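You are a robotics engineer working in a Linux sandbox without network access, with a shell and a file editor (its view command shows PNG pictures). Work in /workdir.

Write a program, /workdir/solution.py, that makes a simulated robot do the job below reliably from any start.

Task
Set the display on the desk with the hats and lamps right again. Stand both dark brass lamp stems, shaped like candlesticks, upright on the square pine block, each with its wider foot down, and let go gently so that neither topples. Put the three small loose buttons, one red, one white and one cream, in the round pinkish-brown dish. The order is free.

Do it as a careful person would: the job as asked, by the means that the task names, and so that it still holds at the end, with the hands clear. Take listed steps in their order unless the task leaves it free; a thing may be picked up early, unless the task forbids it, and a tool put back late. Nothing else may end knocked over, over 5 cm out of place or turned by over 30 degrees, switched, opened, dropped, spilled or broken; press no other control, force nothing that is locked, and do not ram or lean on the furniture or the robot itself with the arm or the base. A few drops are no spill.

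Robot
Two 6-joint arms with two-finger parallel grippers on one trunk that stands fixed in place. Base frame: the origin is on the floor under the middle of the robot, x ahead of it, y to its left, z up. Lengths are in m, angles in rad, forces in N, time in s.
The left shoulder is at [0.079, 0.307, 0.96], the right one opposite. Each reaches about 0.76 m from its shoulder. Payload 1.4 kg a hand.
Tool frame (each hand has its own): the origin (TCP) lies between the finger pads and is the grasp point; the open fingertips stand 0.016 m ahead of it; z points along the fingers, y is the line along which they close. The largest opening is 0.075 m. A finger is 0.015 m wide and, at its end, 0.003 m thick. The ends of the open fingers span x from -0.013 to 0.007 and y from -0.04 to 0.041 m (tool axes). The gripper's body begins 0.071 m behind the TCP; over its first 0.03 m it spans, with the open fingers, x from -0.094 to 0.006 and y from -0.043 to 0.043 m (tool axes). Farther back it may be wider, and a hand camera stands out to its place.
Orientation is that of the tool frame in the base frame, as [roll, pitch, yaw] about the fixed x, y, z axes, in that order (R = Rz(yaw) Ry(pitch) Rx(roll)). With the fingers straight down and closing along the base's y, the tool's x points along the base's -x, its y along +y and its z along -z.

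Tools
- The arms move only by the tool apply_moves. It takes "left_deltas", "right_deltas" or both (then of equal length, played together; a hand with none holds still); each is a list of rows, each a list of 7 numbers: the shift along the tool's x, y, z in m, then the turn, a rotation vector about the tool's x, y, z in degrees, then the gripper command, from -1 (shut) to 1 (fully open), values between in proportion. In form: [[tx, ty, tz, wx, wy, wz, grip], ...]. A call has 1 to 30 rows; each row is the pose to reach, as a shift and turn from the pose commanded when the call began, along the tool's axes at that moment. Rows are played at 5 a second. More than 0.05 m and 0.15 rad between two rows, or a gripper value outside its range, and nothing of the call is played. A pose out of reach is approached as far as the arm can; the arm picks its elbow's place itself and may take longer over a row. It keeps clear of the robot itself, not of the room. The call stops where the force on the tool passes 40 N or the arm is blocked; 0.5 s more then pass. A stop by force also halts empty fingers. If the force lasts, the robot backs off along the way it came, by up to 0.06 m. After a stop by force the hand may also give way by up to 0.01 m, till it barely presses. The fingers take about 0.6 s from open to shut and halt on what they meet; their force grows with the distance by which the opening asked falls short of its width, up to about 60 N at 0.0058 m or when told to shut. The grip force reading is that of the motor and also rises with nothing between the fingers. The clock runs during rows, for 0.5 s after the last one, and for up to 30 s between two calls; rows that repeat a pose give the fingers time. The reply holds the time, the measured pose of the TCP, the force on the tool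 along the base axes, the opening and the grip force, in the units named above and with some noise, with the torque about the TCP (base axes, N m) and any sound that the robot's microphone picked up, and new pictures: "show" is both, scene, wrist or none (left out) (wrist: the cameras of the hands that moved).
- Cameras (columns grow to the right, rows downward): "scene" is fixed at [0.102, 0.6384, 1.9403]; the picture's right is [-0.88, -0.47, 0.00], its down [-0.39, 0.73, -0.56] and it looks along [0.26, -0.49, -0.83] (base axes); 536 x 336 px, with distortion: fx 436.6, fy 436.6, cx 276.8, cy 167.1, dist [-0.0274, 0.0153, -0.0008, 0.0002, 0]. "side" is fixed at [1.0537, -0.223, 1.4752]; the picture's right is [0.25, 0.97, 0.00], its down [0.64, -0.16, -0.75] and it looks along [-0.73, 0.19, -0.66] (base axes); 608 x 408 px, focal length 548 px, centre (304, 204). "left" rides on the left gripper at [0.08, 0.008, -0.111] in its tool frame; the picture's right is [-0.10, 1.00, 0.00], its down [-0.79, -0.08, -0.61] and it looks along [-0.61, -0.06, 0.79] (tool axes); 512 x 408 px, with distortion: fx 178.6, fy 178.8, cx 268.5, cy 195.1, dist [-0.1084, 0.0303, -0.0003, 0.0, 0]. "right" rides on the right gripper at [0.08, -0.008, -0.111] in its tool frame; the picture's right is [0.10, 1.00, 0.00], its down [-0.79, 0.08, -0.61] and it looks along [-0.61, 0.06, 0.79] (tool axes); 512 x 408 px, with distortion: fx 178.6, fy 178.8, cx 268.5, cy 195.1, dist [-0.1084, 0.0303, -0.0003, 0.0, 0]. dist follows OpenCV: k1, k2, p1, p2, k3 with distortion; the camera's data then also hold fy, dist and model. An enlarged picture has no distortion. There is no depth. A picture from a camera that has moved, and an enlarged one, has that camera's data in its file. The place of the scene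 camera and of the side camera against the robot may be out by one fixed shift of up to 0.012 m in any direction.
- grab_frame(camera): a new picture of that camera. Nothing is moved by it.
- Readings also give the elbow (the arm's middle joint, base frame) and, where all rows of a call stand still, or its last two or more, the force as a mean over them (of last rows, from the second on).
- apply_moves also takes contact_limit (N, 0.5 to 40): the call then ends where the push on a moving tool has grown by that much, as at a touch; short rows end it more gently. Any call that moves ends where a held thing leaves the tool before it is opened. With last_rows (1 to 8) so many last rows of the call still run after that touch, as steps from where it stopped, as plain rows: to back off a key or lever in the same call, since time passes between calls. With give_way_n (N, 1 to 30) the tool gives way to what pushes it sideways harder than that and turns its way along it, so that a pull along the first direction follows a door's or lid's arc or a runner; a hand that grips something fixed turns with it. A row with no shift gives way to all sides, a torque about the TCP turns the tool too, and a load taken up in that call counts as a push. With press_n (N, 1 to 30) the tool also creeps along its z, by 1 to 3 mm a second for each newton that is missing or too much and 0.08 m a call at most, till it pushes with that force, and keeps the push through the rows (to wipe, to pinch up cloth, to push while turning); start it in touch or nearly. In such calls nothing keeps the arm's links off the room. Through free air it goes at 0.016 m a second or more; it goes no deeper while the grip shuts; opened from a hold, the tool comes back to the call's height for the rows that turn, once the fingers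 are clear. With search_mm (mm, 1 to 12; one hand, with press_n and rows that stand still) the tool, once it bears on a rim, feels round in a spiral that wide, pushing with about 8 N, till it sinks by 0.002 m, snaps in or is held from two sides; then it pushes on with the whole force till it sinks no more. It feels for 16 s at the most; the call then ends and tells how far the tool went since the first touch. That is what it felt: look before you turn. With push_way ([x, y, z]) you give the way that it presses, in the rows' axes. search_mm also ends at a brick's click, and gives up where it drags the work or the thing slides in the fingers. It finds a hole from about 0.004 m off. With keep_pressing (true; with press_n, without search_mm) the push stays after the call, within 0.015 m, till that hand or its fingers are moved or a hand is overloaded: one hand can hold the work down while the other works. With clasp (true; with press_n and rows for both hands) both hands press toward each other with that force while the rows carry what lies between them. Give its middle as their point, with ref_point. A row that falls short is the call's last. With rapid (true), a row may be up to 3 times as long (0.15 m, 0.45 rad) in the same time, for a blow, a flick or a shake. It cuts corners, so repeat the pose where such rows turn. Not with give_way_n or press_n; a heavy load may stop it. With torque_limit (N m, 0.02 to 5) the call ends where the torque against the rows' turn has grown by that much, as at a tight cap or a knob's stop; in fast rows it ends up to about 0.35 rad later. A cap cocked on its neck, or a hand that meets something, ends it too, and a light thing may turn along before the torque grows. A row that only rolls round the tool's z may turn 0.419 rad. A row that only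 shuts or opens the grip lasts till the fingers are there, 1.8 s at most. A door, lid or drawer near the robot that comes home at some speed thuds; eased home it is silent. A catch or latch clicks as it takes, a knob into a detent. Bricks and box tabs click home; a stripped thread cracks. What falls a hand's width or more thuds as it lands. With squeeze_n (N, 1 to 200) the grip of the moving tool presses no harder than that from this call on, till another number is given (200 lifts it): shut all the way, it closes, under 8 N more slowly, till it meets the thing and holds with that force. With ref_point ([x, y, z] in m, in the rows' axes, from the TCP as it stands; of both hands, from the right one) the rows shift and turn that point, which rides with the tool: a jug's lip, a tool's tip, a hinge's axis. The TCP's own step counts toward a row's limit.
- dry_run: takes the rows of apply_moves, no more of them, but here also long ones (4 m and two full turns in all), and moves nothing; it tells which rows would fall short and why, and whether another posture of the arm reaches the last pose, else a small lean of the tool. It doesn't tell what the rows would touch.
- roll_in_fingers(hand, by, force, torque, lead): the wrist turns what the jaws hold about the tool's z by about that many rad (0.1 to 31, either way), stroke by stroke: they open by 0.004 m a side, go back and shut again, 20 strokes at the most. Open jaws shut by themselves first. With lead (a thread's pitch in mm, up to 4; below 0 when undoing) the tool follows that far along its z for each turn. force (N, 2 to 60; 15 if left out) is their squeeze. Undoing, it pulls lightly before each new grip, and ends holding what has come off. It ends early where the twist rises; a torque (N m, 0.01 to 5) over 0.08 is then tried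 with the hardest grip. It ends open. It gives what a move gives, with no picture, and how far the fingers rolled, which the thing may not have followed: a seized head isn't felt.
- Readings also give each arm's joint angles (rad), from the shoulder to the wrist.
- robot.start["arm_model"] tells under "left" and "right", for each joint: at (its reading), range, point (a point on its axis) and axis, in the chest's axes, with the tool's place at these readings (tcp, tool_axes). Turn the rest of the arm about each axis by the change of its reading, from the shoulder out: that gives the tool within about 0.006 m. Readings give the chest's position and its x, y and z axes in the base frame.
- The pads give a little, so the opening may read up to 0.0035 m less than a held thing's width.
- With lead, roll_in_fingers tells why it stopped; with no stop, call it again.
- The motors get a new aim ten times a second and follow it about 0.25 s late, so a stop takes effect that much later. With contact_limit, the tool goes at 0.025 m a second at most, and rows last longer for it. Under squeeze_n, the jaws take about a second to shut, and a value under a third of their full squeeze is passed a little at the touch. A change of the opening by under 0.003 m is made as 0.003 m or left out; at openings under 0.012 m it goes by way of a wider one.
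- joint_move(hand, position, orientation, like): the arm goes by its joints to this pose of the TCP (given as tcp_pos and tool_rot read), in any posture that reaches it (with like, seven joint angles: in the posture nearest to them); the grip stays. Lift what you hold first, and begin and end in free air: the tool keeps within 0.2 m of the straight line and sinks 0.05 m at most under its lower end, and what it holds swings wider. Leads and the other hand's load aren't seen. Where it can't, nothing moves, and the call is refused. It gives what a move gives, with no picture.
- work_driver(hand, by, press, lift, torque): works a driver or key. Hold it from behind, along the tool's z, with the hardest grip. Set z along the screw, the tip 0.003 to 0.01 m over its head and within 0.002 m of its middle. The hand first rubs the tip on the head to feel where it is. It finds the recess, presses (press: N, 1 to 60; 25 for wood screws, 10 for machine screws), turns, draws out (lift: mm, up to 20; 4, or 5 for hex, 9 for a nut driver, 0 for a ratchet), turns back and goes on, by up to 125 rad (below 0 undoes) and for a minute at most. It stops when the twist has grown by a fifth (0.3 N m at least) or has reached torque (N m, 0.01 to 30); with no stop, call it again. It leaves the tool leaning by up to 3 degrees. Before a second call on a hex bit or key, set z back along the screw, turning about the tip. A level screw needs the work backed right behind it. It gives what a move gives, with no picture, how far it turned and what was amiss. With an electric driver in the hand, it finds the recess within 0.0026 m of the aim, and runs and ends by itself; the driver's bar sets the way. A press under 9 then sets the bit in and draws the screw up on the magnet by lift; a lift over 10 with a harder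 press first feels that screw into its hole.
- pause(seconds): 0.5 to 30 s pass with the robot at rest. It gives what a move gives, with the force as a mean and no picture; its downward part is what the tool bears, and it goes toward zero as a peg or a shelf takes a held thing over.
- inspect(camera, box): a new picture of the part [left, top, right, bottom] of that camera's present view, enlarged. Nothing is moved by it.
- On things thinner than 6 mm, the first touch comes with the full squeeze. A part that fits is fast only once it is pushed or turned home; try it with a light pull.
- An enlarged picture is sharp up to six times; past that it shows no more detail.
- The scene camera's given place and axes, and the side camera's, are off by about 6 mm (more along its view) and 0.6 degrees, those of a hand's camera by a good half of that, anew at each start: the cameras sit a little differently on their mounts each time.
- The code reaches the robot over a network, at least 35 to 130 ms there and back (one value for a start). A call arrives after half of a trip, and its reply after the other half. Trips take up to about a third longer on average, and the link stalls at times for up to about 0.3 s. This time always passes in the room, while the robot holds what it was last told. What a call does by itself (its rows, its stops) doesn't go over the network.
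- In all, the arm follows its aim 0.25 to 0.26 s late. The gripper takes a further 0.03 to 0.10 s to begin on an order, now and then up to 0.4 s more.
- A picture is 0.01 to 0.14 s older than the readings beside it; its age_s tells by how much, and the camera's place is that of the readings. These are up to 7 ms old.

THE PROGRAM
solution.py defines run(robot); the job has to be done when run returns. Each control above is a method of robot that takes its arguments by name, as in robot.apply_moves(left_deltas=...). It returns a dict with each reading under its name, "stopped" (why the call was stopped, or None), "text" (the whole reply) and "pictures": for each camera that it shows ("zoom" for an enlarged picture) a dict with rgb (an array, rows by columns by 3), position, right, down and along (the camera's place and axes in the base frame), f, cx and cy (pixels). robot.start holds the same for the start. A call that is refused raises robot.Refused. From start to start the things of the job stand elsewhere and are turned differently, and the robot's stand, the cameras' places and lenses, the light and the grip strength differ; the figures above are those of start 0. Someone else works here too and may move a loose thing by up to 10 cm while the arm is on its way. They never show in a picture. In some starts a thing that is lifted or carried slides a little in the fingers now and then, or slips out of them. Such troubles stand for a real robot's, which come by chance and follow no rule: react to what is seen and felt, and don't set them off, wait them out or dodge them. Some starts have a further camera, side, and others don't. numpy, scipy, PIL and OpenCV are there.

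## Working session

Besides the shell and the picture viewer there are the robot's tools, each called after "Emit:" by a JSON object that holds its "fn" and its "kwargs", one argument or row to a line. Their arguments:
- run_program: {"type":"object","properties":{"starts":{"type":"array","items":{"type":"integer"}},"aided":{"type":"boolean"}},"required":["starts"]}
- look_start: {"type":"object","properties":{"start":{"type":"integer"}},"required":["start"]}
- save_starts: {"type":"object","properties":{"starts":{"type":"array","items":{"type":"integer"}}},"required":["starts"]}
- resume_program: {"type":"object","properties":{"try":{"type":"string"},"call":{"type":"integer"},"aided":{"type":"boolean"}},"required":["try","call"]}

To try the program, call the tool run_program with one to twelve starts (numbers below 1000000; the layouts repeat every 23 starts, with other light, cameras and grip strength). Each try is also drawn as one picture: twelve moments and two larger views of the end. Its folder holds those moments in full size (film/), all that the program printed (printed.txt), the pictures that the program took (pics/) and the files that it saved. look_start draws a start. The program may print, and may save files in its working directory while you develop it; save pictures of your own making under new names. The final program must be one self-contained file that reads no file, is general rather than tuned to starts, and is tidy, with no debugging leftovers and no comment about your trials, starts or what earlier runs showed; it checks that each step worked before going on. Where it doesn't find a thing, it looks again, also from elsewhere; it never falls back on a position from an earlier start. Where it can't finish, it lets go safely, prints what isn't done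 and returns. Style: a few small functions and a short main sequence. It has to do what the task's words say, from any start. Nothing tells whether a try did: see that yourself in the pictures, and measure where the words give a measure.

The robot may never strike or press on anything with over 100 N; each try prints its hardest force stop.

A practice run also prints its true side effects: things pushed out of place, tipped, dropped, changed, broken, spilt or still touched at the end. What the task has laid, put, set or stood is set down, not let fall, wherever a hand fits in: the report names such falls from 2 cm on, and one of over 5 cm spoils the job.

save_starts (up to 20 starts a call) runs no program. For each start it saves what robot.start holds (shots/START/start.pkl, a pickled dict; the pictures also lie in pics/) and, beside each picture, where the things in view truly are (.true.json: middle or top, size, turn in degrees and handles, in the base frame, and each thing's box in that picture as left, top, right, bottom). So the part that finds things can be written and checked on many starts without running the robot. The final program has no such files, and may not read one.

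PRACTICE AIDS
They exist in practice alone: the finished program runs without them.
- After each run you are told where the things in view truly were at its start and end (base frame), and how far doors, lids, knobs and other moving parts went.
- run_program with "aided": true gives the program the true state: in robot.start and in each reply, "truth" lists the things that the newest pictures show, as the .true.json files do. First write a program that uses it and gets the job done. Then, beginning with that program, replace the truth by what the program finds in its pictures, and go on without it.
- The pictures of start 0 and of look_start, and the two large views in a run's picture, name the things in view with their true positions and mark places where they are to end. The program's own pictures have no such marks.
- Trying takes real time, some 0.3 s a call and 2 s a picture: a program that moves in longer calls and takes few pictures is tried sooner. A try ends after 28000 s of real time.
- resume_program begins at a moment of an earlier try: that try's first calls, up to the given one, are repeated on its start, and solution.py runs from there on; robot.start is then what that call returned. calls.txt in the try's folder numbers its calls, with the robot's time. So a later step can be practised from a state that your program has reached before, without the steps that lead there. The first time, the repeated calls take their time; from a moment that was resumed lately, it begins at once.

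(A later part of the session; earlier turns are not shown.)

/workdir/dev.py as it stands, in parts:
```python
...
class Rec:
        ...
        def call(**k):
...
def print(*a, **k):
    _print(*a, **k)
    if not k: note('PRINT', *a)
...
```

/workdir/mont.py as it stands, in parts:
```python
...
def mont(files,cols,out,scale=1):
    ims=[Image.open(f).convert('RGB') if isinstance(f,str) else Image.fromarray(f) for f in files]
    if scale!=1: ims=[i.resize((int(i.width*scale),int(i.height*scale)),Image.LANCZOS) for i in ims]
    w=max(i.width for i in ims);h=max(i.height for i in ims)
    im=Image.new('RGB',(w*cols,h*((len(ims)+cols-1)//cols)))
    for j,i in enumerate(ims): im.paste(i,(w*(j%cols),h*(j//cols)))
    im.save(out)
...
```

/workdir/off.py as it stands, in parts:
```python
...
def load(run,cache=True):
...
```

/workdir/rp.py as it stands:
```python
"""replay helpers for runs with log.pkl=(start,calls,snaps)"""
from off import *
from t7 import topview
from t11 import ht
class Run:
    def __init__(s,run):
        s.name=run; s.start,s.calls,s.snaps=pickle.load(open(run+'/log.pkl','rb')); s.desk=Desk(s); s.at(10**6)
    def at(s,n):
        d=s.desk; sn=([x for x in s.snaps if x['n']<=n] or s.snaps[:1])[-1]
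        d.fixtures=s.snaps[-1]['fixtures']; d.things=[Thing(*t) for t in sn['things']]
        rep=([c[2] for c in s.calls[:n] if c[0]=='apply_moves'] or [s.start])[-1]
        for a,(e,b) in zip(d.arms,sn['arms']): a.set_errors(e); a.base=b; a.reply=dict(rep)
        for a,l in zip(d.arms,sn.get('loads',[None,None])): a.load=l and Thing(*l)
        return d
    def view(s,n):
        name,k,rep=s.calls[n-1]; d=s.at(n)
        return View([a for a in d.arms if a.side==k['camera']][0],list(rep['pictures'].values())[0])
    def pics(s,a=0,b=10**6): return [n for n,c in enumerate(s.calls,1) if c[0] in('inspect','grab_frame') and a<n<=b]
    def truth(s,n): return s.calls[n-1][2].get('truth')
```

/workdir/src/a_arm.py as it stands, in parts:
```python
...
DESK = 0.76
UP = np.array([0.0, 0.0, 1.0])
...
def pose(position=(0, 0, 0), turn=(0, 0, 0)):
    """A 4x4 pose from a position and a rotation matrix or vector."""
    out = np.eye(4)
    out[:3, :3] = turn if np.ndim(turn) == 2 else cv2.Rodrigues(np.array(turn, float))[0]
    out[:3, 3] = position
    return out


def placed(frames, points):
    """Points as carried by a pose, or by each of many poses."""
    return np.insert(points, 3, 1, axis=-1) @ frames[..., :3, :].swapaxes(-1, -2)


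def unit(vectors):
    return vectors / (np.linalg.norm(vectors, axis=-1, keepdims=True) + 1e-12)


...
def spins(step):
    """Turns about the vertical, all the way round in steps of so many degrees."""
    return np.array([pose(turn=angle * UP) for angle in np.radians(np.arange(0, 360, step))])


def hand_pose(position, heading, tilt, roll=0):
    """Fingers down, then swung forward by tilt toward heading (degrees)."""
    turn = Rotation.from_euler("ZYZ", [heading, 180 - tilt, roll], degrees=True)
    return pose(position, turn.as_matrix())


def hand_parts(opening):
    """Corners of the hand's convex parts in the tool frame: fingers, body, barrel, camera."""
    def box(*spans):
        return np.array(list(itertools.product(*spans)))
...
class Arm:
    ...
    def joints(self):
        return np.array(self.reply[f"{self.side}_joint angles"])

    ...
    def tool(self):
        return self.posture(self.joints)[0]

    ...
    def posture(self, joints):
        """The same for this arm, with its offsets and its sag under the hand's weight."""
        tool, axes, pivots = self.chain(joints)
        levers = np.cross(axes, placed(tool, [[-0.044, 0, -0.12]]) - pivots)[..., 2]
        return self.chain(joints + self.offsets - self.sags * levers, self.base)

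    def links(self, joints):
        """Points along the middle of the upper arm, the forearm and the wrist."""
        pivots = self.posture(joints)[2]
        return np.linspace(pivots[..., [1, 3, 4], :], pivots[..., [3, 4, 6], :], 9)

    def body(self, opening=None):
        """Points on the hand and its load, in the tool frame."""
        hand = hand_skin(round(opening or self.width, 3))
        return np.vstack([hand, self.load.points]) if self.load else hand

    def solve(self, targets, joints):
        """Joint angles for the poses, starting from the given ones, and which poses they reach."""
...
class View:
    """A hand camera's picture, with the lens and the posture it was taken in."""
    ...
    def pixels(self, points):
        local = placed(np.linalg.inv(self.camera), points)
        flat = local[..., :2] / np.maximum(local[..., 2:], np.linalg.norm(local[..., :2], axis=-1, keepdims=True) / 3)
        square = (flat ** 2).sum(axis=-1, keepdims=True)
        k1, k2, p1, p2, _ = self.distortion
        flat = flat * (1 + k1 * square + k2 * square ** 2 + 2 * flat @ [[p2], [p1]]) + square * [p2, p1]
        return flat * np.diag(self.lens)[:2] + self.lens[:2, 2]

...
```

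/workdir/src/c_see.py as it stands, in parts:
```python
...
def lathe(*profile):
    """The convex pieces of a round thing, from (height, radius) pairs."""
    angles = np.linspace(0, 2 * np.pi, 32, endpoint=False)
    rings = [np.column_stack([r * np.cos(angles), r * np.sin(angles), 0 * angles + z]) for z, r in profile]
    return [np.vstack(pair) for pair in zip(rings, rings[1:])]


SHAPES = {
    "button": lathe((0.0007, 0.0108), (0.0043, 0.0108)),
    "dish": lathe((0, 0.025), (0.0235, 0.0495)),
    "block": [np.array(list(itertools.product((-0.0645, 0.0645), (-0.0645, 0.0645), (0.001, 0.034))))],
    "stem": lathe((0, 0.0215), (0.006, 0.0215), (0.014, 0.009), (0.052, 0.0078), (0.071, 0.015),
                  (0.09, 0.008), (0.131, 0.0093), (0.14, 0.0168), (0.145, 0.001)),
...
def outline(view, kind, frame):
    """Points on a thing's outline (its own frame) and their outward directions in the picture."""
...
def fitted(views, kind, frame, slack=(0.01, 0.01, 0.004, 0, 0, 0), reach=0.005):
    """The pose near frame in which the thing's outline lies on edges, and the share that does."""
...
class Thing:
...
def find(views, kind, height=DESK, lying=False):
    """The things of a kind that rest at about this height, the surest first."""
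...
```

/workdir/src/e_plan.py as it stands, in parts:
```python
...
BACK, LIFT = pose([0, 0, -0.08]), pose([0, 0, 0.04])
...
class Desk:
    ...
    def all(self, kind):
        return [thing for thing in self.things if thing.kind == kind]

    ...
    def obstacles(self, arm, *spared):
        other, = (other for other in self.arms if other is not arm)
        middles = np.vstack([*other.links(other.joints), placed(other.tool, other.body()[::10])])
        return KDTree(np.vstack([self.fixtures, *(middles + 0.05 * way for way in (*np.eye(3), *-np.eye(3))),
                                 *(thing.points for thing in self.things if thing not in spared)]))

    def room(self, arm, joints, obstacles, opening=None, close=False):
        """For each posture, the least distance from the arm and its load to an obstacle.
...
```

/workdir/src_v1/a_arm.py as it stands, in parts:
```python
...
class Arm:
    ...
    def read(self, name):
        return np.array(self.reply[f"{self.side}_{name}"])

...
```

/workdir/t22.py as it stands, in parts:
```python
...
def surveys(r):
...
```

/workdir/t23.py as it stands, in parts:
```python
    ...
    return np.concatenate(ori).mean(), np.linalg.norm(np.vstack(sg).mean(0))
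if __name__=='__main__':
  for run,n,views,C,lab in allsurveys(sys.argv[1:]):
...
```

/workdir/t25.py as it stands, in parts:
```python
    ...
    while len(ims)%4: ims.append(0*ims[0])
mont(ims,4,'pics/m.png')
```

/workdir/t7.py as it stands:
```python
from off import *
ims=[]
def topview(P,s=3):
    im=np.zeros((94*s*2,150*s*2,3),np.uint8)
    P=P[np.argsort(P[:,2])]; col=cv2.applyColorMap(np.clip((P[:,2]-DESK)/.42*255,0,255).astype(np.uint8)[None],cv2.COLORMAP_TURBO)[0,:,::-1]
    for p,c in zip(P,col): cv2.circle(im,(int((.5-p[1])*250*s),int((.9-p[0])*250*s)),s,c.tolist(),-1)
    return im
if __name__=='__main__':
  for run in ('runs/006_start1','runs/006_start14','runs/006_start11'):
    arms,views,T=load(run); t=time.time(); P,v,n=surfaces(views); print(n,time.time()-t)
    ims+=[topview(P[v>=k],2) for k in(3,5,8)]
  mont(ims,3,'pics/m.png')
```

```bash
cd /workdir && cat > ov.py <<'EOF'
"""overlay of what the program knew on its pictures: ov.py RUN call..."""
from rp import *
r=Run(sys.argv[1]); ims=[]
for n in map(int,sys.argv[2:]):
    v=r.view(n); im=(np.sqrt(v.rgb*255.)).astype(np.uint8); arm=v.arm
    for t in r.desk.things+([Thing(arm.load.kind,arm.tool@arm.load.frame)] if arm.load else []):
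        for p in v.pixels(placed(t.frame,outline(v,t.kind,t.frame)[0])): cv2.circle(im,tuple(p.astype(int)),0,(0,255,0),1)
    im[cv2.Canny(v.free*255,50,100)>0]=(255,0,0)
    im=cv2.resize(im[::-1,::-1],(480,382),interpolation=cv2.INTER_AREA); cv2.putText(im,str(n),(5,20),0,.7,(0,255,0),2); ims.append(im)
mont(ims,3,'pics/m.png')
EOF
grep -v "reach miss" runs/009_start11/log.txt | sed -n '23,50p' | cut -c1-170; python ov.py runs/009_start11 57 65 67
```

```text
   take_stock button [ 540.6 -304.7  760.8] up1.00 m0.89; button [ 525.9 -414.9  759.8] up1.00 m0.87; button [ 563.7 -262.7  757.5] up1.00 m0.63; block [445.5 -65.  763.2
71      true brass stem [495. -71. 883.] tilt 1
   fitted block shift [1.  4.5 0. ] turn [0. 0. 0.] m0.63 (0s)
72      true brass stem [495. -71. 883.] tilt 1
   fitted stem shift [-3.8  3.8 -5.3] turn [-1.7 -1.1 -0. ] m0.82 (0s)
   fitted stem shift [ 0.  -0.2  1.2] turn [-0.3  0.1 -0.1] m0.80 (0s)
   fitted stem shift [ 0.3 -0.   2.7] turn [ 1.8  1.9 -0. ] m0.55 (0s)
73 140s put/reach l 3 [485.9 -61.  895.5] h-44 t50.5 l0.9 w32.8 g32 [ 5 -3 -1] 
74 141s put/reach l 2 [484.6 -62.2 891.4] h-44 t50.9 l-0.1 w32.8 g32 [-1  1 -1] 
75 142s put/reach l 2 [484.1 -61.7 885.6] h-44 t50.4 l-0.1 w32.8 g32 [-2  1 -1] 
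76 144s put/touch_down l 6 [486.2 -63.5 882.8] h-44 t51.5 l-0.1 w32.8 g33 [-3  4  3] 
77      true brass stem [497. -76. 868.] tilt 1
   fitted stem shift [-2.5  3.6 -4.5] turn [-1.6 -0.4  0. ] m0.82 (0s)
   fitted stem shift [0.8 0.1 4.3] turn [-2.2 -1.8 -0. ] m0.78 (0s)
   fitted stem shift [0.1 0.5 3. ] turn [0.4 1.6 0.1] m0.49 (0s)
78      true brass stem [497. -76. 868.] tilt 1
   fitted block shift [-4.9  1.4  0. ] turn [0. 0. 0.] m0.65 (0s)
79 147s release/grip l 8 [490.1 -67.5 888.7] h-44 t53.3 l-0.1 w68.0 g0 [0 0 1] 
80 149s release/reach l 6 [459.6 -39.2 916.9] h-43 t52.8 l-0.3 w68.0 g0 [ 3 -3 -1] 
81 150s release/reach l 3 [449.3 -29.  933.5] h-44 t53.4 l-0.1 w68.0 g0 [ 2 -3 -1] 
82      true brass stem [497. -77. 867.] tilt 0
   fitted stem shift [-2.6  5.3  0. ] turn [0. 0. 0.] m0.70 (0s)
PRINT Looking again: there is no room to take the stem
   take_stock block [447.  -62.7 759.7] up1.00 m0.66; dish [ 488.2 -190.9  757.5] up1.00 m0.48; stem [487.3 -65.6 796.5] up1.00 m0.67; stem [ 424.1 -317.2  760.8] up1.00 
   best_take stem right [ 425.7 -317.8  840.6] h-20 t50.0 l0.0 rate 0.99 (4s)
112 222s take/grip r 3 [ 275.3 -274.7  993.4] h-1 t2.5 l-0.3 w68.0 g0 [3 1 0] 
113 225s take/travel r 13 [ 365.7 -297.9  933.9] h-19 t49.3 l0.0 w68.0 g0 [ 2 -1  1] 
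114      true brass stem [ 426. -325.  832.] tilt 0
```

View /workdir/pics/m.png

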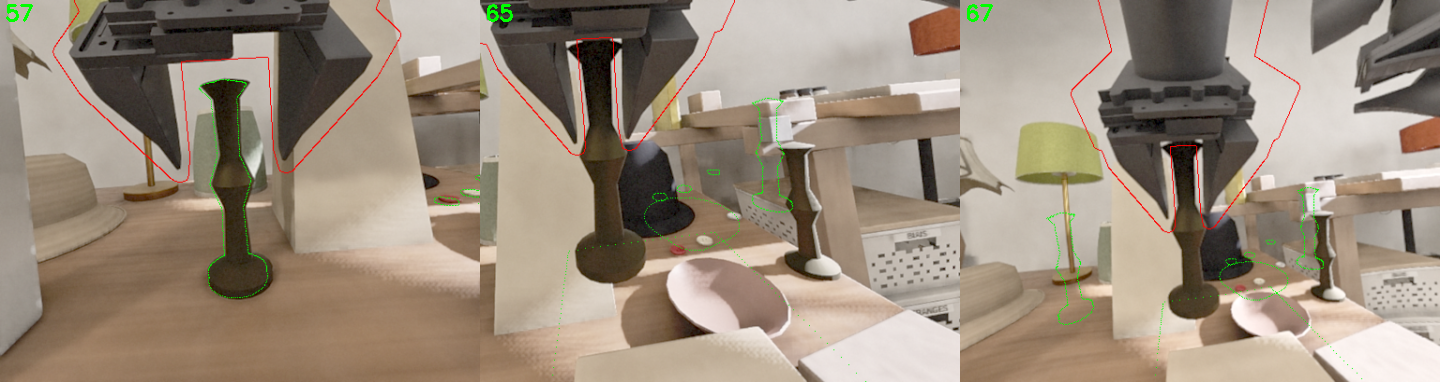

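```bash
cd /workdir && python - <<'EOF'
from rp import *
r=Run('runs/009_start11')
for n in range(57,74):
    name,k,rep=r.calls[n-1]; st=[t for t in rep.get('truth') or [] if 'stem' in t['name'] and t['centre'][1]>-.2]
    print(n,name,[x for x in k if 'delta' in x] or k['camera'],rep.get('clock'),rep.get('left_tcp_pos'),rep.get('right_tcp_pos'),rep.get('right_contact_force'),[ (p['position']*1000,p['along']) for p in rep['pictures'].values()],[(t['centre'],t['tilt']) for t in st])
EOF
sed -n '62,72p' runs/009_start11/calls.txt | cut -c1-200; ls runs/009_start11 runs/009_start11/film
```

```text
57 inspect left None None None None [(array([553.9,  88. , 874.5]), array([ 0.72, -0.69,  0.07]))] [([0.67, -0.013, 0.832], 0)]
58 apply_moves ['left_deltas'] 115.9 [0.6632, -0.0165, 0.8692] [0.2774, -0.2796, 0.9996] [-0.2, -0.3, 0.2] [] [([0.67, -0.013, 0.832], 0)]
59 apply_moves ['left_deltas'] 116.9 [0.6677, -0.0188, 0.8668] [0.2774, -0.2796, 0.9996] [-1.2, 0.2, 0.3] [] [([0.67, -0.013, 0.832], 0)]
60 apply_moves ['left_deltas'] 119.3 [0.6697, -0.02, 0.8706] [0.2774, -0.2796, 0.9996] [0.0, -1.2, -0.4] [] [([0.671, -0.012, 0.833], 0)]
61 apply_moves ['left_deltas'] 120.7 [0.6629, -0.0157, 0.8745] [0.2774, -0.2796, 0.9996] [-1.2, 0.0, -0.6] [] [([0.658, -0.007, 0.834], 3)]
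62 apply_moves ['left_deltas'] 121.9 [0.6639, -0.0165, 0.8828] [0.2774, -0.2796, 0.9996] [0.7, -0.8, -1.0] [] [([0.658, -0.006, 0.842], 3)]
63 apply_moves ['left_deltas'] 123.1 [0.6652, -0.0175, 0.9005] [0.2774, -0.2796, 0.9996] [0.3, 0.7, -0.3] [] [([0.658, -0.006, 0.859], 2)]
64 apply_moves ['left_deltas'] 129.2 [0.4886, -0.0825, 0.9301] [0.2773, -0.2796, 0.9996] [0.0, 0.2, -0.7] [] [([0.521, -0.091, 0.932], 6)]
65 inspect left None None None None [(array([395.8,  19.8, 925.7]), array([ 0.67, -0.74,  0.05]))] [([0.518, -0.089, 0.927], 5)]
66 grab_frame right None None None None [(array([ 196.3, -288.5, 1108. ]), array([ 0.62,  0.06, -0.78]))] [([0.516, -0.088, 0.924], 5)]
67 grab_frame left None None None None [(array([397.7,  18.3, 928.2]), array([ 0.67, -0.74,  0.06]))] [([0.514, -0.086, 0.919], 4)]
68 apply_moves ['right_deltas'] 131.5 [0.4881, -0.0821, 0.9292] [0.3326, -0.2303, 1.0379] [-2.9, -1.7, -1.3] [] [([0.496, -0.071, 0.883], 1)]
69 grab_frame right None None None None [(array([ 232.7, -239.9, 1129.5]), array([ 0.75,  0.07, -0.65]))] [([0.496, -0.071, 0.883], 1)]
70 apply_moves ['right_deltas'] 133.6 [0.488, -0.0821, 0.9292] [0.2836, -0.2788, 0.9934] [2.8, 1.3, 1.3] [] [([0.496, -0.071, 0.883], 1)]
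71 inspect left None None None None [(array([395.2,  19.9, 925.5]), array([ 0.67, -0.74,  0.05]))] [([0.495, -0.071, 0.883], 1)]
72 inspect left None None None None [(array([395.2,  19.9, 925.5]), array([ 0.67, -0.74,  0.05]))] [([0.495, -0.071, 0.883], 1)]
73 apply_moves ['left_deltas'] 140.0 [0.4883, -0.0834, 0.9231] [0.2834, -0.279, 0.9933] [2.2, 1.1, 1.2] [] [([0.497, -0.073, 0.878], 1)]
62 121.9 s apply_moves
63 123.1 s apply_moves
64 129.2 s apply_moves
65 129.3 s inspect
66 129.5 s grab_frame
67 129.6 s grab_frame
68 131.5 s apply_moves
69 131.6 s grab_frame
70 133.6 s apply_moves
71 138.6 s inspect
72 138.7 s inspect
runs/009_start11:
calls.txt
film
film.png
log.pkl
log.txt
pics
printed.txt
solution.py

runs/009_start11/film:
00_0s.png
01_30s.png
02_58s.png
03_110s.png
04_139s.png
05_177s.png
06_222s.png
07_280s.png
08_351s.png
09_442s.png
10_555s.png
11_666s.png
```

```bash
cd /workdir && cat > t29.py <<'EOF'
"""held thing: true middle minus TCP (base axes), relative to that at the grip"""
from rp import *
for run in sys.argv[1:]:
    r=Run(run); cur=None
    for n,(name,k,rep) in enumerate(r.calls,1):
        if name!='apply_moves': continue
        side='left' if 'left_deltas' in k else 'right'; g=k[side+'_deltas'][-1][-1]
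        if g>-1:
            if cur and cur[0]==side: 
                if 'stem' in cur[1]: print(run[5:],cur[3],side[0],' '.join(cur[4]))
                cur=None
            continue
        arm=[a for a in r.at(n).arms if a.side==side][0]; c=[t for t in rep['truth'] if 'stem' in t['name'] or 'button' in t['name']]
        if not c: continue
        t=min(c,key=lambda t:np.linalg.norm(t['centre']-arm.tool[:3,3])); d=t['centre']-arm.tool[:3,3]
        if not cur: cur=[side,t['name'],d,n,[f'e{arm.joints[3]:.2f}']]; continue
        e=(d-cur[2])*1000; cur[4].append(f"{'*' if len(k[side+'_deltas'])>6 else ''}{np.hypot(*e[:2]):.0f},{e[2]:.0f}")
EOF
python t29.py runs/008* runs/009* | cut -c1-170
```

```text
008_start0 61 l e1.77 2,-3 2,-2 2,-2 2,-3 *4,-0 5,-0 4,-1 4,-1 4,0
008_start0 88 l e0.96 2,-2 2,-2 1,-3 *5,-2 4,-1 4,-1 3,-1 3,-1
008_start11 60 l e0.72 2,-3 3,-3 3,-5 3,-5 *5,-2 4,-1 3,-1 3,-0 3,-1
008_start15 61 l e1.67 2,-3 2,-4 3,-4 2,-4 *1,-3 1,-2 1,-2 1,-2 2,-2
008_start15 117 r e1.62 1,-1 1,-1 0,-1 *11,-2 11,-2 11,-1 11,-2 11,-1
009_start10 62 l e1.52 0,-2 2,-2 1,-2 2,-2 *2,-2 2,-1 2,0 2,-0 1,-0
009_start10 90 l e1.04 1,-2 2,-2 2,-2 1,-1 *11,-2 13,-1 13,-1 12,-1
009_start11 60 l e0.66 5,-4 6,-4 8,-4 *31,41 4,-5 4,-4 4,-4 3,-3
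009_start11 122 r e2.49 1,-1 1,-0 2,-0 *11,-1 11,-1 10,-0 11,0 11,0
009_start14 58 l e1.29 0,-3 0,-4 1,-3 *3,-3 3,-0 3,-0 2,-1 3,-0
009_start14 85 l e1.20 1,-3 2,-3 2,-4 *6,-3 7,-1 7,-2 7,-2 7,-2
009_start18 60 l e1.46 1,-1 1,-3 1,-3 *4,-1 4,-1 4,-1 5,-1 4,0
009_start18 87 l e0.93 3,-3 3,-3 2,-3 *10,-3 8,-4 9,-4 9,-4 8,-4
009_start2 60 l e1.92 1,-1 1,-2 1,-2 *3,-8 2,-7 2,-7 3,-7 2,-7 3,-7 3,-7
009_start2 88 l e1.20 2,-1 2,-1 3,-1 1,-2 *26,-2 25,-2 26,-0 26,1 25,-1
009_start6 58 l e1.85 2,-1 15,-43 *16,-40 15,-41 *12,-40 *23,-40 23,-40 25,-39 23,-37 22,-38 19,-38 19,-38 18,-38 18,-37 19,-39 20,-40 *19,-39 19,-38 20,-38 20,-38 18,-39
009_start6 153 r e2.52 2,-2 2,-1 0,-2 *5,-2 5,-1 4,-1 5,-1 4,-1
009_start8 60 l e1.82 1,-1 1,-1 2,-2 *1,1 3,-0 3,1 3,-0 3,1
009_start8 86 l e1.17 1,-3 2,-2 1,-2 *11,-1 11,-1 10,-0 11,0 10,-1
009_start9 60 l e1.42 1,-2 1,-3 0,-2 2,-2 *3,-1 2,1 3,-0 3,0 3,1
009_start9 88 l e0.92 2,-0 1,-1 2,-1 1,-2 *25,-1 26,-1 26,-1 27,-0 25,-1
```

```bash
cd /workdir && cat > t30.py <<'EOF'
from rp import *
import matplotlib; matplotlib.use('Agg'); import matplotlib.pyplot as plt
def totrue(r):
    d=r.at(0); T=[t for n in range(1,45) for t in r.truth(n) or []]; A=[];B=[]
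    for th in d.things:
        key={'block':'pine'}.get(th.kind,th.kind); c=min((t['centre'][:2] for t in T if key in t['name']),key=lambda c:np.linalg.norm(c-th.frame[:2,3])); A.append(th.frame[:2,3]);B.append(c)
    B=np.array(B)-B[0]; A=np.array(A); a=A@[1,1j]; b=B@[1,1j]; k=np.polyfit(a,b,1)
    return (lambda P:(lambda z:np.column_stack([z.real,z.imag,P[:,2]-DESK]))(np.polyval(k,P[:,:2]@[1,1j]))),k,np.abs(np.polyval(k,a)-b).max()
if __name__=='__main__':
  runs=sys.argv[1:]; fig,ax=plt.subplots(4,4,figsize=(15,12))
  for i,run in enumerate(runs):
    r=Run(run); f,k,res=totrue(r); d=r.desk; P=f(d.fixtures); b=f(np.array([t.frame[:3,3] for t in d.all('button')])); print(run,abs(k[0]).round(3),np.degrees(np.angle(k[0])).round(1),res.round(4))
    a=ax.flat[2*i]; Q=P[(P[:,2]<.25)]; Q=Q[np.argsort(-Q[:,2])]; a.scatter(-Q[:,1],Q[:,0],c=Q[:,2],s=12,cmap='turbo',vmin=0,vmax=.25); a.plot(-b[:,1],b[:,0],'ko'); a.axis([.2,.5,-.07,.23]); a.set_title(run[5:]); a.grid()
    u=np.array([np.cos(np.radians(-127)),np.sin(np.radians(-127)),0]); w=np.cross(u,UP); bb=b[np.argmax(b@u)]
    a=ax.flat[2*i+1]; Q=P[np.abs((P-bb)@w)<.05]; a.scatter(Q@u,Q[:,2],c=(Q-bb)@w,s=6); a.plot(bb@u,0,'ko'); a.axis([.12,.36,-.01,.25]); a.grid()
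  plt.tight_layout(); plt.savefig('pics/m.png',dpi=90)
EOF
python t30.py runs/009*
```

```text
Traceback (most recent call last):
  File "/workdir/t30.py", line 2, in <module>
    import matplotlib; matplotlib.use('Agg'); import matplotlib.pyplot as plt
    ^^^^^^^^^^^^^^^^^
ModuleNotFoundError: No module named 'matplotlib'
```

View /workdir/pics/m.png

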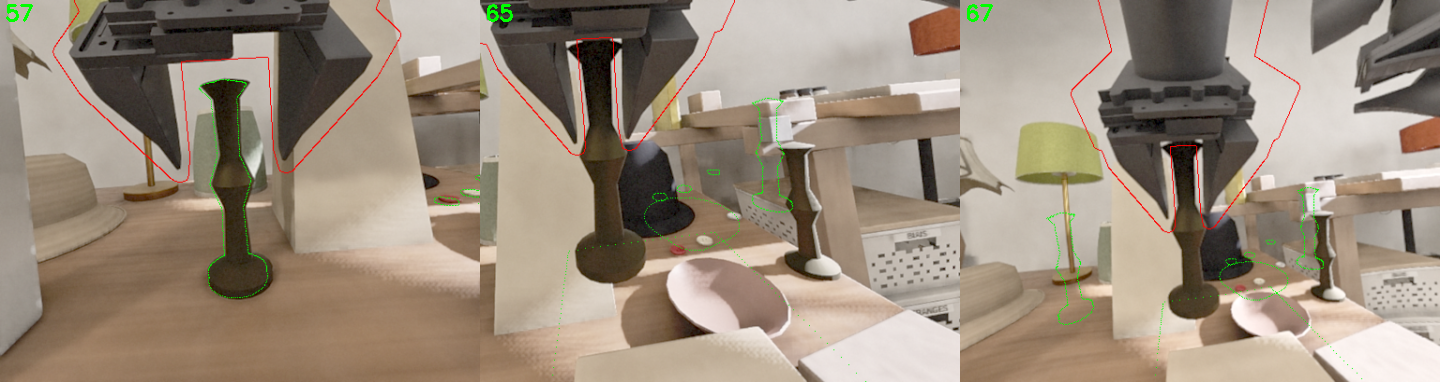

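```bash
cd /workdir && cat > t30.py <<'EOF'
from rp import *
def totrue(r):
    d=r.at(0); T=[t for n in range(1,45) for t in r.truth(n) or []]; A=[];B=[]
    for th in d.things:
        key={'block':'pine'}.get(th.kind,th.kind); c=min((t['centre'][:2] for t in T if key in t['name']),key=lambda c:np.linalg.norm(c-th.frame[:2,3])); A.append(th.frame[:2,3]);B.append(c)
    B=np.array(B)-B[0]; A=np.array(A); a=A@[1,1j]; b=B@[1,1j]; k=np.polyfit(a,b,1)
    return (lambda P:(lambda z:np.column_stack([z.real,z.imag,P[:,2]-DESK]))(np.polyval(k,P[:,:2]@[1,1j]))),k,np.abs(np.polyval(k,a)-b).max()
def plot(x,y,c,box,marks,title=''):
    s=1100; im=np.zeros((300,330,3),np.uint8); px=lambda x,y:(int((x-box[0])*s),int(299-(y-box[1])*s))
    for g in np.arange(-1,1,.05): cv2.line(im,px(g,-1),px(g,1),(70,70,70)); cv2.line(im,px(-1,g),px(1,g),(70,70,70))
    if len(x):
      for a,b,k in zip(x,y,cv2.applyColorMap((c.clip(0,1)*255).astype(np.uint8)[None],cv2.COLORMAP_TURBO)[0,:,::-1]): cv2.circle(im,px(a,b),2,k.tolist(),-1)
    for m in marks: cv2.circle(im,px(*m),5,(255,255,255),-1)
    cv2.putText(im,title,(3,14),0,.5,(255,255,255)); return im
if __name__=='__main__':
  ims=[]
  for i,run in enumerate(sys.argv[1:]):
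    r=Run(run); f,k,res=totrue(r); d=r.desk; P=f(d.fixtures); b=f(np.array([t.frame[:3,3] for t in d.all('button')])); print(run,abs(k[0]).round(3),np.degrees(np.angle(k[0])).round(1),res.round(4))
    Q=P[(P[:,2]<.25)]; Q=Q[np.argsort(-Q[:,2])]; ims.append(plot(-Q[:,1],Q[:,0],Q[:,2]/.25,(.2,-.06),zip(-b[:,1],b[:,0]),run[5:]))
    u=np.array([np.cos(np.radians(-127)),np.sin(np.radians(-127)),0]); w=np.cross(u,UP); bb=b[np.argmax(b@u)]
    Q=P[np.abs((P-bb)@w)<.05]; ims.append(plot(Q@u,Q[:,2],(Q-bb)@w*10+.5,(.1,-.01),[(bb@u,0)]))
  mont(ims,4,'pics/m.png')
EOF
python t30.py runs/009*
```

```text
runs/009_start10 0.999 0.6 0.0019
runs/009_start11 0.992 -1.7 0.0019
runs/009_start14 0.989 -1.9 0.0024
runs/009_start18 0.996 -0.5 0.0024
runs/009_start2 0.998 1.8 0.0018
runs/009_start6 0.995 2.2 0.002
runs/009_start8 0.995 0.7 0.0022
runs/009_start9 0.993 1.4 0.003
```

View /workdir/pics/m.png

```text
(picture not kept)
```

```bash
cd /workdir && cat > t31.py <<'EOF'
from rp import *
for run in sys.argv[1:]:
    r=Run(run); d=r.at(0); b=min(d.all('button'),key=lambda t:t.frame[1,3]); stems=r.at(10**6).all('stem'); d=r.at(0); d.things=[t for t in d.things if t.kind in('dish','block')]+stems
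    print(run,b.frame[:2,3]); arm=d.arms[0]; tree=d.obstacles(arm)
    for tilt in (-45,-40,-35,-30,-25,-20,30,40,45,50):
        o=f'{tilt:4d} '
        for lean in (-.16,-.08,0,.08,.16):
            hold=pose(turn=[lean,0,0])@hand_pose([0,0,0],0,tilt)@pose([0.001 - tilt / 7000, 0, -0.016])
            tg=b.frame@spins(5)@hold; j=arm.rest; R=[]; OK=True
            for st in (tg,LIFT@tg,tg@BACK,LIFT@tg@BACK):
                j,ok=arm.solve(st,j); OK&=ok; R.append(d.room(arm,j,tree,.038,True))
            R=np.array(R); i=(R.min(0)*OK).argmax(); k=(R[0]*OK).argmax()
            o+=f' | h{i*5:3d} {(R[:,i]*1000).astype(int)} h{k*5} {R[0,k]*1000:.0f}'
        print(o)
EOF
python t31.py runs/009_start14 runs/009_start18; python - <<'EOF'
from rp import *
r=Run('runs/009_start6')
for n in (263,265,266):
    d=r.at(n); arm=d.arms[0]; tree=KDTree(d.fixtures); b=arm.body(); f=tree.query(placed(arm.tool,b))[0]
    print(n,'hand',f.min(),b[f.argmin()],'links',(tree.query(arm.links(arm.joints))[0].T*1000).astype(int)[1:])
print(placed(np.linalg.inv(arm.tool),arm.posture(arm.joints)[2]))
EOF
```

```text
runs/009_start14 [ 0.6  -0.22]
 -45  | h  0 [0 0 0 0] h0 0 | h  0 [0 0 0 0] h0 0 | h  0 [0 0 0 0] h0 0 | h  0 [0 0 0 0] h0 0 | h  0 [0 0 0 0] h0 0
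 -40  | h  0 [0 0 0 0] h0 0 | h130 [ 0  0 12  2] h130 1 | h130 [ 3  1 22  2] h130 4 | h130 [ 0  1 20  4] h130 1 | h  0 [0 0 0 0] h0 0
 -35  | h110 [ 2  1 14  6] h110 2 | h120 [ 4  1 13  2] h120 4 | h120 [ 8  1 16  5] h125 9 | h130 [8 1 7 2] h130 8 | h130 [4 2 7 9] h130 5
 -30  | h120 [1 1 4 2] h105 3 | h110 [ 3  2 13  3] h120 4 | h120 [6 2 3 3] h120 6 | h130 [2 1 1 1] h125 5 | h130 [5 3 5 9] h130 5
 -25  | h105 [2 0 5 2] h105 3 | h120 [0 0 1 2] h120 0 | h  0 [0 0 0 0] h0 0 | h  0 [0 0 0 0] h0 0 | h  0 [0 0 0 0] h0 0
 -20  | h105 [2 1 1 2] h105 2 | h  0 [0 0 0 0] h0 0 | h  0 [0 0 0 0] h0 0 | h  0 [0 0 0 0] h0 0 | h  0 [0 0 0 0] h0 0
  30  | h  0 [0 0 0 0] h0 0 | h  0 [0 0 0 0] h0 0 | h  0 [0 0 0 1] h0 0 | h  0 [0 0 0 1] h0 0 | h  0 [0 0 0 0] h0 0
  40  | h  0 [0 0 0 0] h0 0 | h  0 [0 0 0 0] h0 0 | h  0 [0 0 0 0] h0 0 | h  0 [0 0 0 0] h0 0 | h  0 [0 0 0 0] h0 0
  45  | h310 [ 1  1  5 11] h310 1 | h  0 [0 0 0 0] h0 0 | h  0 [0 0 0 0] h0 0 | h  0 [0 0 0 0] h0 0 | h  0 [0 0 0 0] h0 0
  50  | h310 [ 2  1  8 12] h310 2 | h  0 [0 0 0 0] h0 0 | h  0 [0 0 0 0] h0 0 | h  0 [0 0 0 0] h0 0 | h  0 [0 0 0 0] h0 0
runs/009_start18 [ 0.52 -0.35]
 -45  | h  0 [2 0 4 0] h0 3 | h  0 [1 0 2 0] h0 1 | h  0 [1 0 0 0] h0 2 | h  0 [1 0 0 0] h0 1 | h  0 [0 0 1 0] h0 1
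 -40  | h  0 [0 0 1 0] h0 0 | h115 [ 2  9 40 44] h115 3 | h120 [ 6 13 46 39] h120 6 | h120 [ 2 10 42 45] h120 3 | h  0 [0 1 0 0] h0 0
 -35  | h 85 [ 2  2 44 50] h85 2 | h 95 [ 3  7 43 50] h95 3 | h 90 [ 8 13 50 50] h90 8 | h110 [10 13 50 49] h120 11 | h115 [ 7  9 50 50] h120 7
 -30  | h 80 [ 2  2 34 50] h80 2 | h 80 [ 2  3 39 50] h80 3 | h100 [ 3 10 43 45] h100 4 | h105 [ 7 11 50 46] h120 15 | h105 [14 13 50 50] h120 15
 -25  | h 85 [ 1  1 23 46] h115 2 | h110 [ 1  2 21 12] h110 2 | h 90 [ 3  3 37 47] h90 3 | h105 [ 4  5 37 36] h120 11 | h105 [12  9 45 48] h115 18
 -20  | h 80 [ 1  1 15 39] h110 2 | h100 [ 1  2 18 14] h110 2 | h 90 [ 2  4 30 35] h90 3 | h 95 [ 2  4 36 40] h115 7 | h105 [ 9  7 36 42] h110 14
  30  | h305 [ 1  2 15 22] h305 1 | h300 [1 1 2 9] h300 1 | h270 [0 1 2 9] h275 1 | h260 [0 1 2 6] h255 1 | h  0 [0 0 0 1] h0 0
  40  | h305 [ 1  1 19 26] h305 2 | h290 [ 1  1 15 23] h290 2 | h285 [ 1  1  6 14] h295 2 | h265 [ 1  1 21 30] h265 1 | h270 [ 0  1 15 23] h265 1
  45  | h290 [ 2  2 34 41] h285 2 | h280 [ 1  2 31 39] h290 2 | h290 [ 1  1 12 21] h295 2 | h295 [1 1 4 8] h275 2 | h280 [ 1  1 19 24] h280 1
  50  | h290 [ 2  2 38 49] h290 3 | h285 [ 1  2 37 45] h285 2 | h280 [ 1  1 37 44] h285 2 | h295 [ 1  1 18 21] h275 2 | h280 [ 1  1 34 37] h280 2
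263 hand 0.023657634051299083 [-0.04  0.05 -0.06] links [[255 250 248 250 248 224 203 174 142]
 [142 141 136 129 122 111 101  92  84]]
265 hand 0.0063283949635164205 [-0.03  0.04 -0.06] links [[250 242 237 234 235 207 180 155 130]
 [130 121 110  99  90  81  73  67  63]]
266 hand 0.00580152209081685 [-0.03  0.04 -0.06] links [[253 244 238 235 235 211 184 158 133]
 [133 122 111 101  91  82  74  68  64]]
[[ 0.23 -0.45 -0.22]
 [ 0.21 -0.43 -0.25]
 [ 0.21 -0.43 -0.25]
 [ 0.05 -0.22 -0.31]
 [-0.06 -0.01 -0.24]
 [-0.07  0.03 -0.17]
 [-0.04 -0.   -0.13]]
```

```bash
cd /workdir && cat > t32.py <<'EOF'
from rp import *
r=Run('runs/009_start9'); ims=[]
def draw(v,other,im,s):
    T,ax,pv=other.posture(other.joints)
    for p in v.pixels(np.vstack(other.links(other.joints))): cv2.circle(im,tuple((p*s).astype(int)),2,(0,255,0),-1)
    c=pv[5]+ax[5]*((pv[6]-pv[5])@ax[5]); u=unit(pv[5]-c)
    for k in np.arange(-.06,.121,.02): cv2.circle(im,tuple((v.pixels(c+k*u)*s).astype(int)),2,(255,0,0) if k>.001 else (0,255,255),-1)
    for p in v.pixels(placed(T,np.vstack(hand_parts(.075)))): cv2.circle(im,tuple((p*s).astype(int)),1,(255,255,0),-1)
    return v.pixels(c)
for n in r.pics(0,50):
    v=r.view(n); other=[a for a in r.desk.arms if a is not v.arm][0]
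    im=cv2.resize((255*(v.rgb/255.)**.4).astype(np.uint8),None,fx=3,fy=3); c=draw(v,other,im,3)
    if 15<c[0]<500 and 15<c[1]<395: ims.append(cv2.getRectSubPix(im,(480,480),tuple(map(float,c*3)))[::-1,::-1]); print(n)
d=r.at(0)
for cam in ('scene','side'):
  if cam in r.start['pictures']:
    v=View(d.arms[0],r.start['pictures'][cam]); v.camera=v.given
    for other in d.arms:
        im=cv2.resize((255*(v.rgb/255.)**.4).astype(np.uint8),None,fx=4,fy=4); c=draw(v,other,im,4); ims.append(cv2.getRectSubPix(im,(480,480),tuple(map(float,c*4))))
mont(ims[-6:],3,'pics/m.png'); a=d.arms[0]; print(placed(np.linalg.inv(a.home),a.pivots)*1000,a.axes@a.home[:3,:3],a.rest)
EOF
python t32.py
```

```text
18
20
35
40
42
[[ 265.32  -77.62   76.1 ]
 [ 245.82  -72.52   35.28]
 [ 245.82  -72.52   35.28]
 [ 200.55  -59.97 -224.52]
 [ -43.85    0.42 -240.28]
 [ -82.33    9.45 -166.32]
 [ -43.96   -0.07 -130.99]] [[-0.    0.01 -1.  ]
 [ 0.24  0.97  0.01]
 [ 0.    0.    0.  ]
 [ 0.24  0.97  0.01]
 [ 0.24  0.97  0.01]
 [ 0.97 -0.24 -0.  ]
 [ 0.    0.    1.  ]] [0.24 0.17 0.   1.57 1.39 1.57 0.24]
```

View /workdir/pics/m.png

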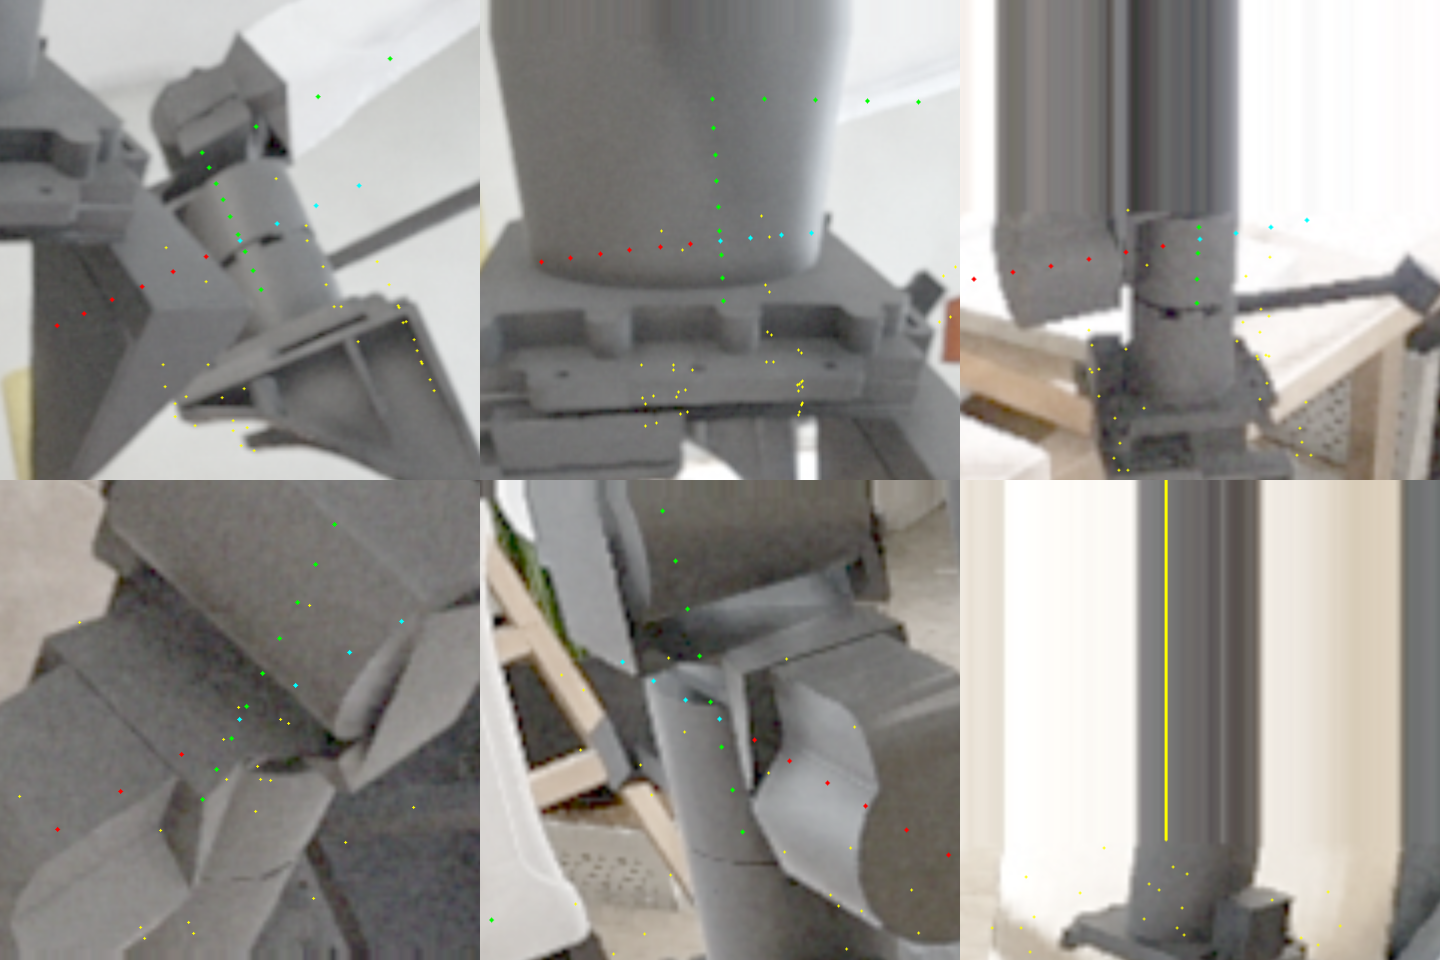

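```bash
cd /workdir && cat > t33.py <<'EOF'
from t22 import *
M={'bowl':SHAPES['dish'],'rim':lathe((.0225,.0488),(.0235,.0495))}
res={k:[] for k in M}
for run in sys.argv[1:]:
    r=Run(run); L=open(run+'/log.txt').read().split('\n'); o=''
    sets=[[r.view(n) for n in ns] for ns in surveys(r)[:2]]+[[r.view(int(L[i-1].split()[0]))] for i,l in enumerate(L) if 'fitted dish' in l and L[i-1][:1].isdigit()]
    f0=r.at(0).all('dish')[0].frame
    for k,m in M.items():
        SHAPES['dish']=m; o=''; f=f0
        for i,vs in enumerate(sets):
            if len(vs)>1:
                c=find(vs,'dish'); g,me=c[0].frame,c[0].merit; o+=f' [z{(g[2,3]-DESK)*1000:.0f} {me:.2f} {c[1].merit if c[1:] else 0:.2f}]'
                if i==0: f=g
            else: g,me=fitted(vs,'dish',f,(.004,.004,0,0,0,0)); o+=f' {me:.2f}'
        print(run[9:],k,o)
EOF
OMP_NUM_THREADS=1 python t33.py runs/009_start{11,14,6,9}
```

```text
start11 bowl  [z-2 0.70 0.50] [z-3 0.63 0.00] 0.80 0.72 0.47 0.43 0.49 0.52
start11 rim  [z-2 0.72 0.49] [z-3 0.63 0.00] 0.81 0.73 0.58 0.61 0.57 0.62
start14 bowl  [z-1 0.77 0.00] [z-1 0.70 0.53] 0.95 0.75 0.91 0.88
start14 rim  [z-1 0.77 0.00] [z-1 0.71 0.53] 0.94 0.81 0.92 0.89
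start6 bowl  [z-2 0.72 0.51] [z-1 0.69 0.47] 0.90 0.81 0.81 0.69 0.71 0.78
start6 rim  [z-2 0.72 0.46] [z-1 0.71 0.47] 0.90 0.81 0.81 0.70 0.75 0.84
start9 bowl  [z-3 0.67 0.52] [z-2 0.65 0.51] 0.80 0.73 0.81 0.77 0.67 0.65
start9 rim  [z-3 0.67 0.49] [z-2 0.65 0.47] 0.81 0.73 0.82 0.74 0.68 0.72
```

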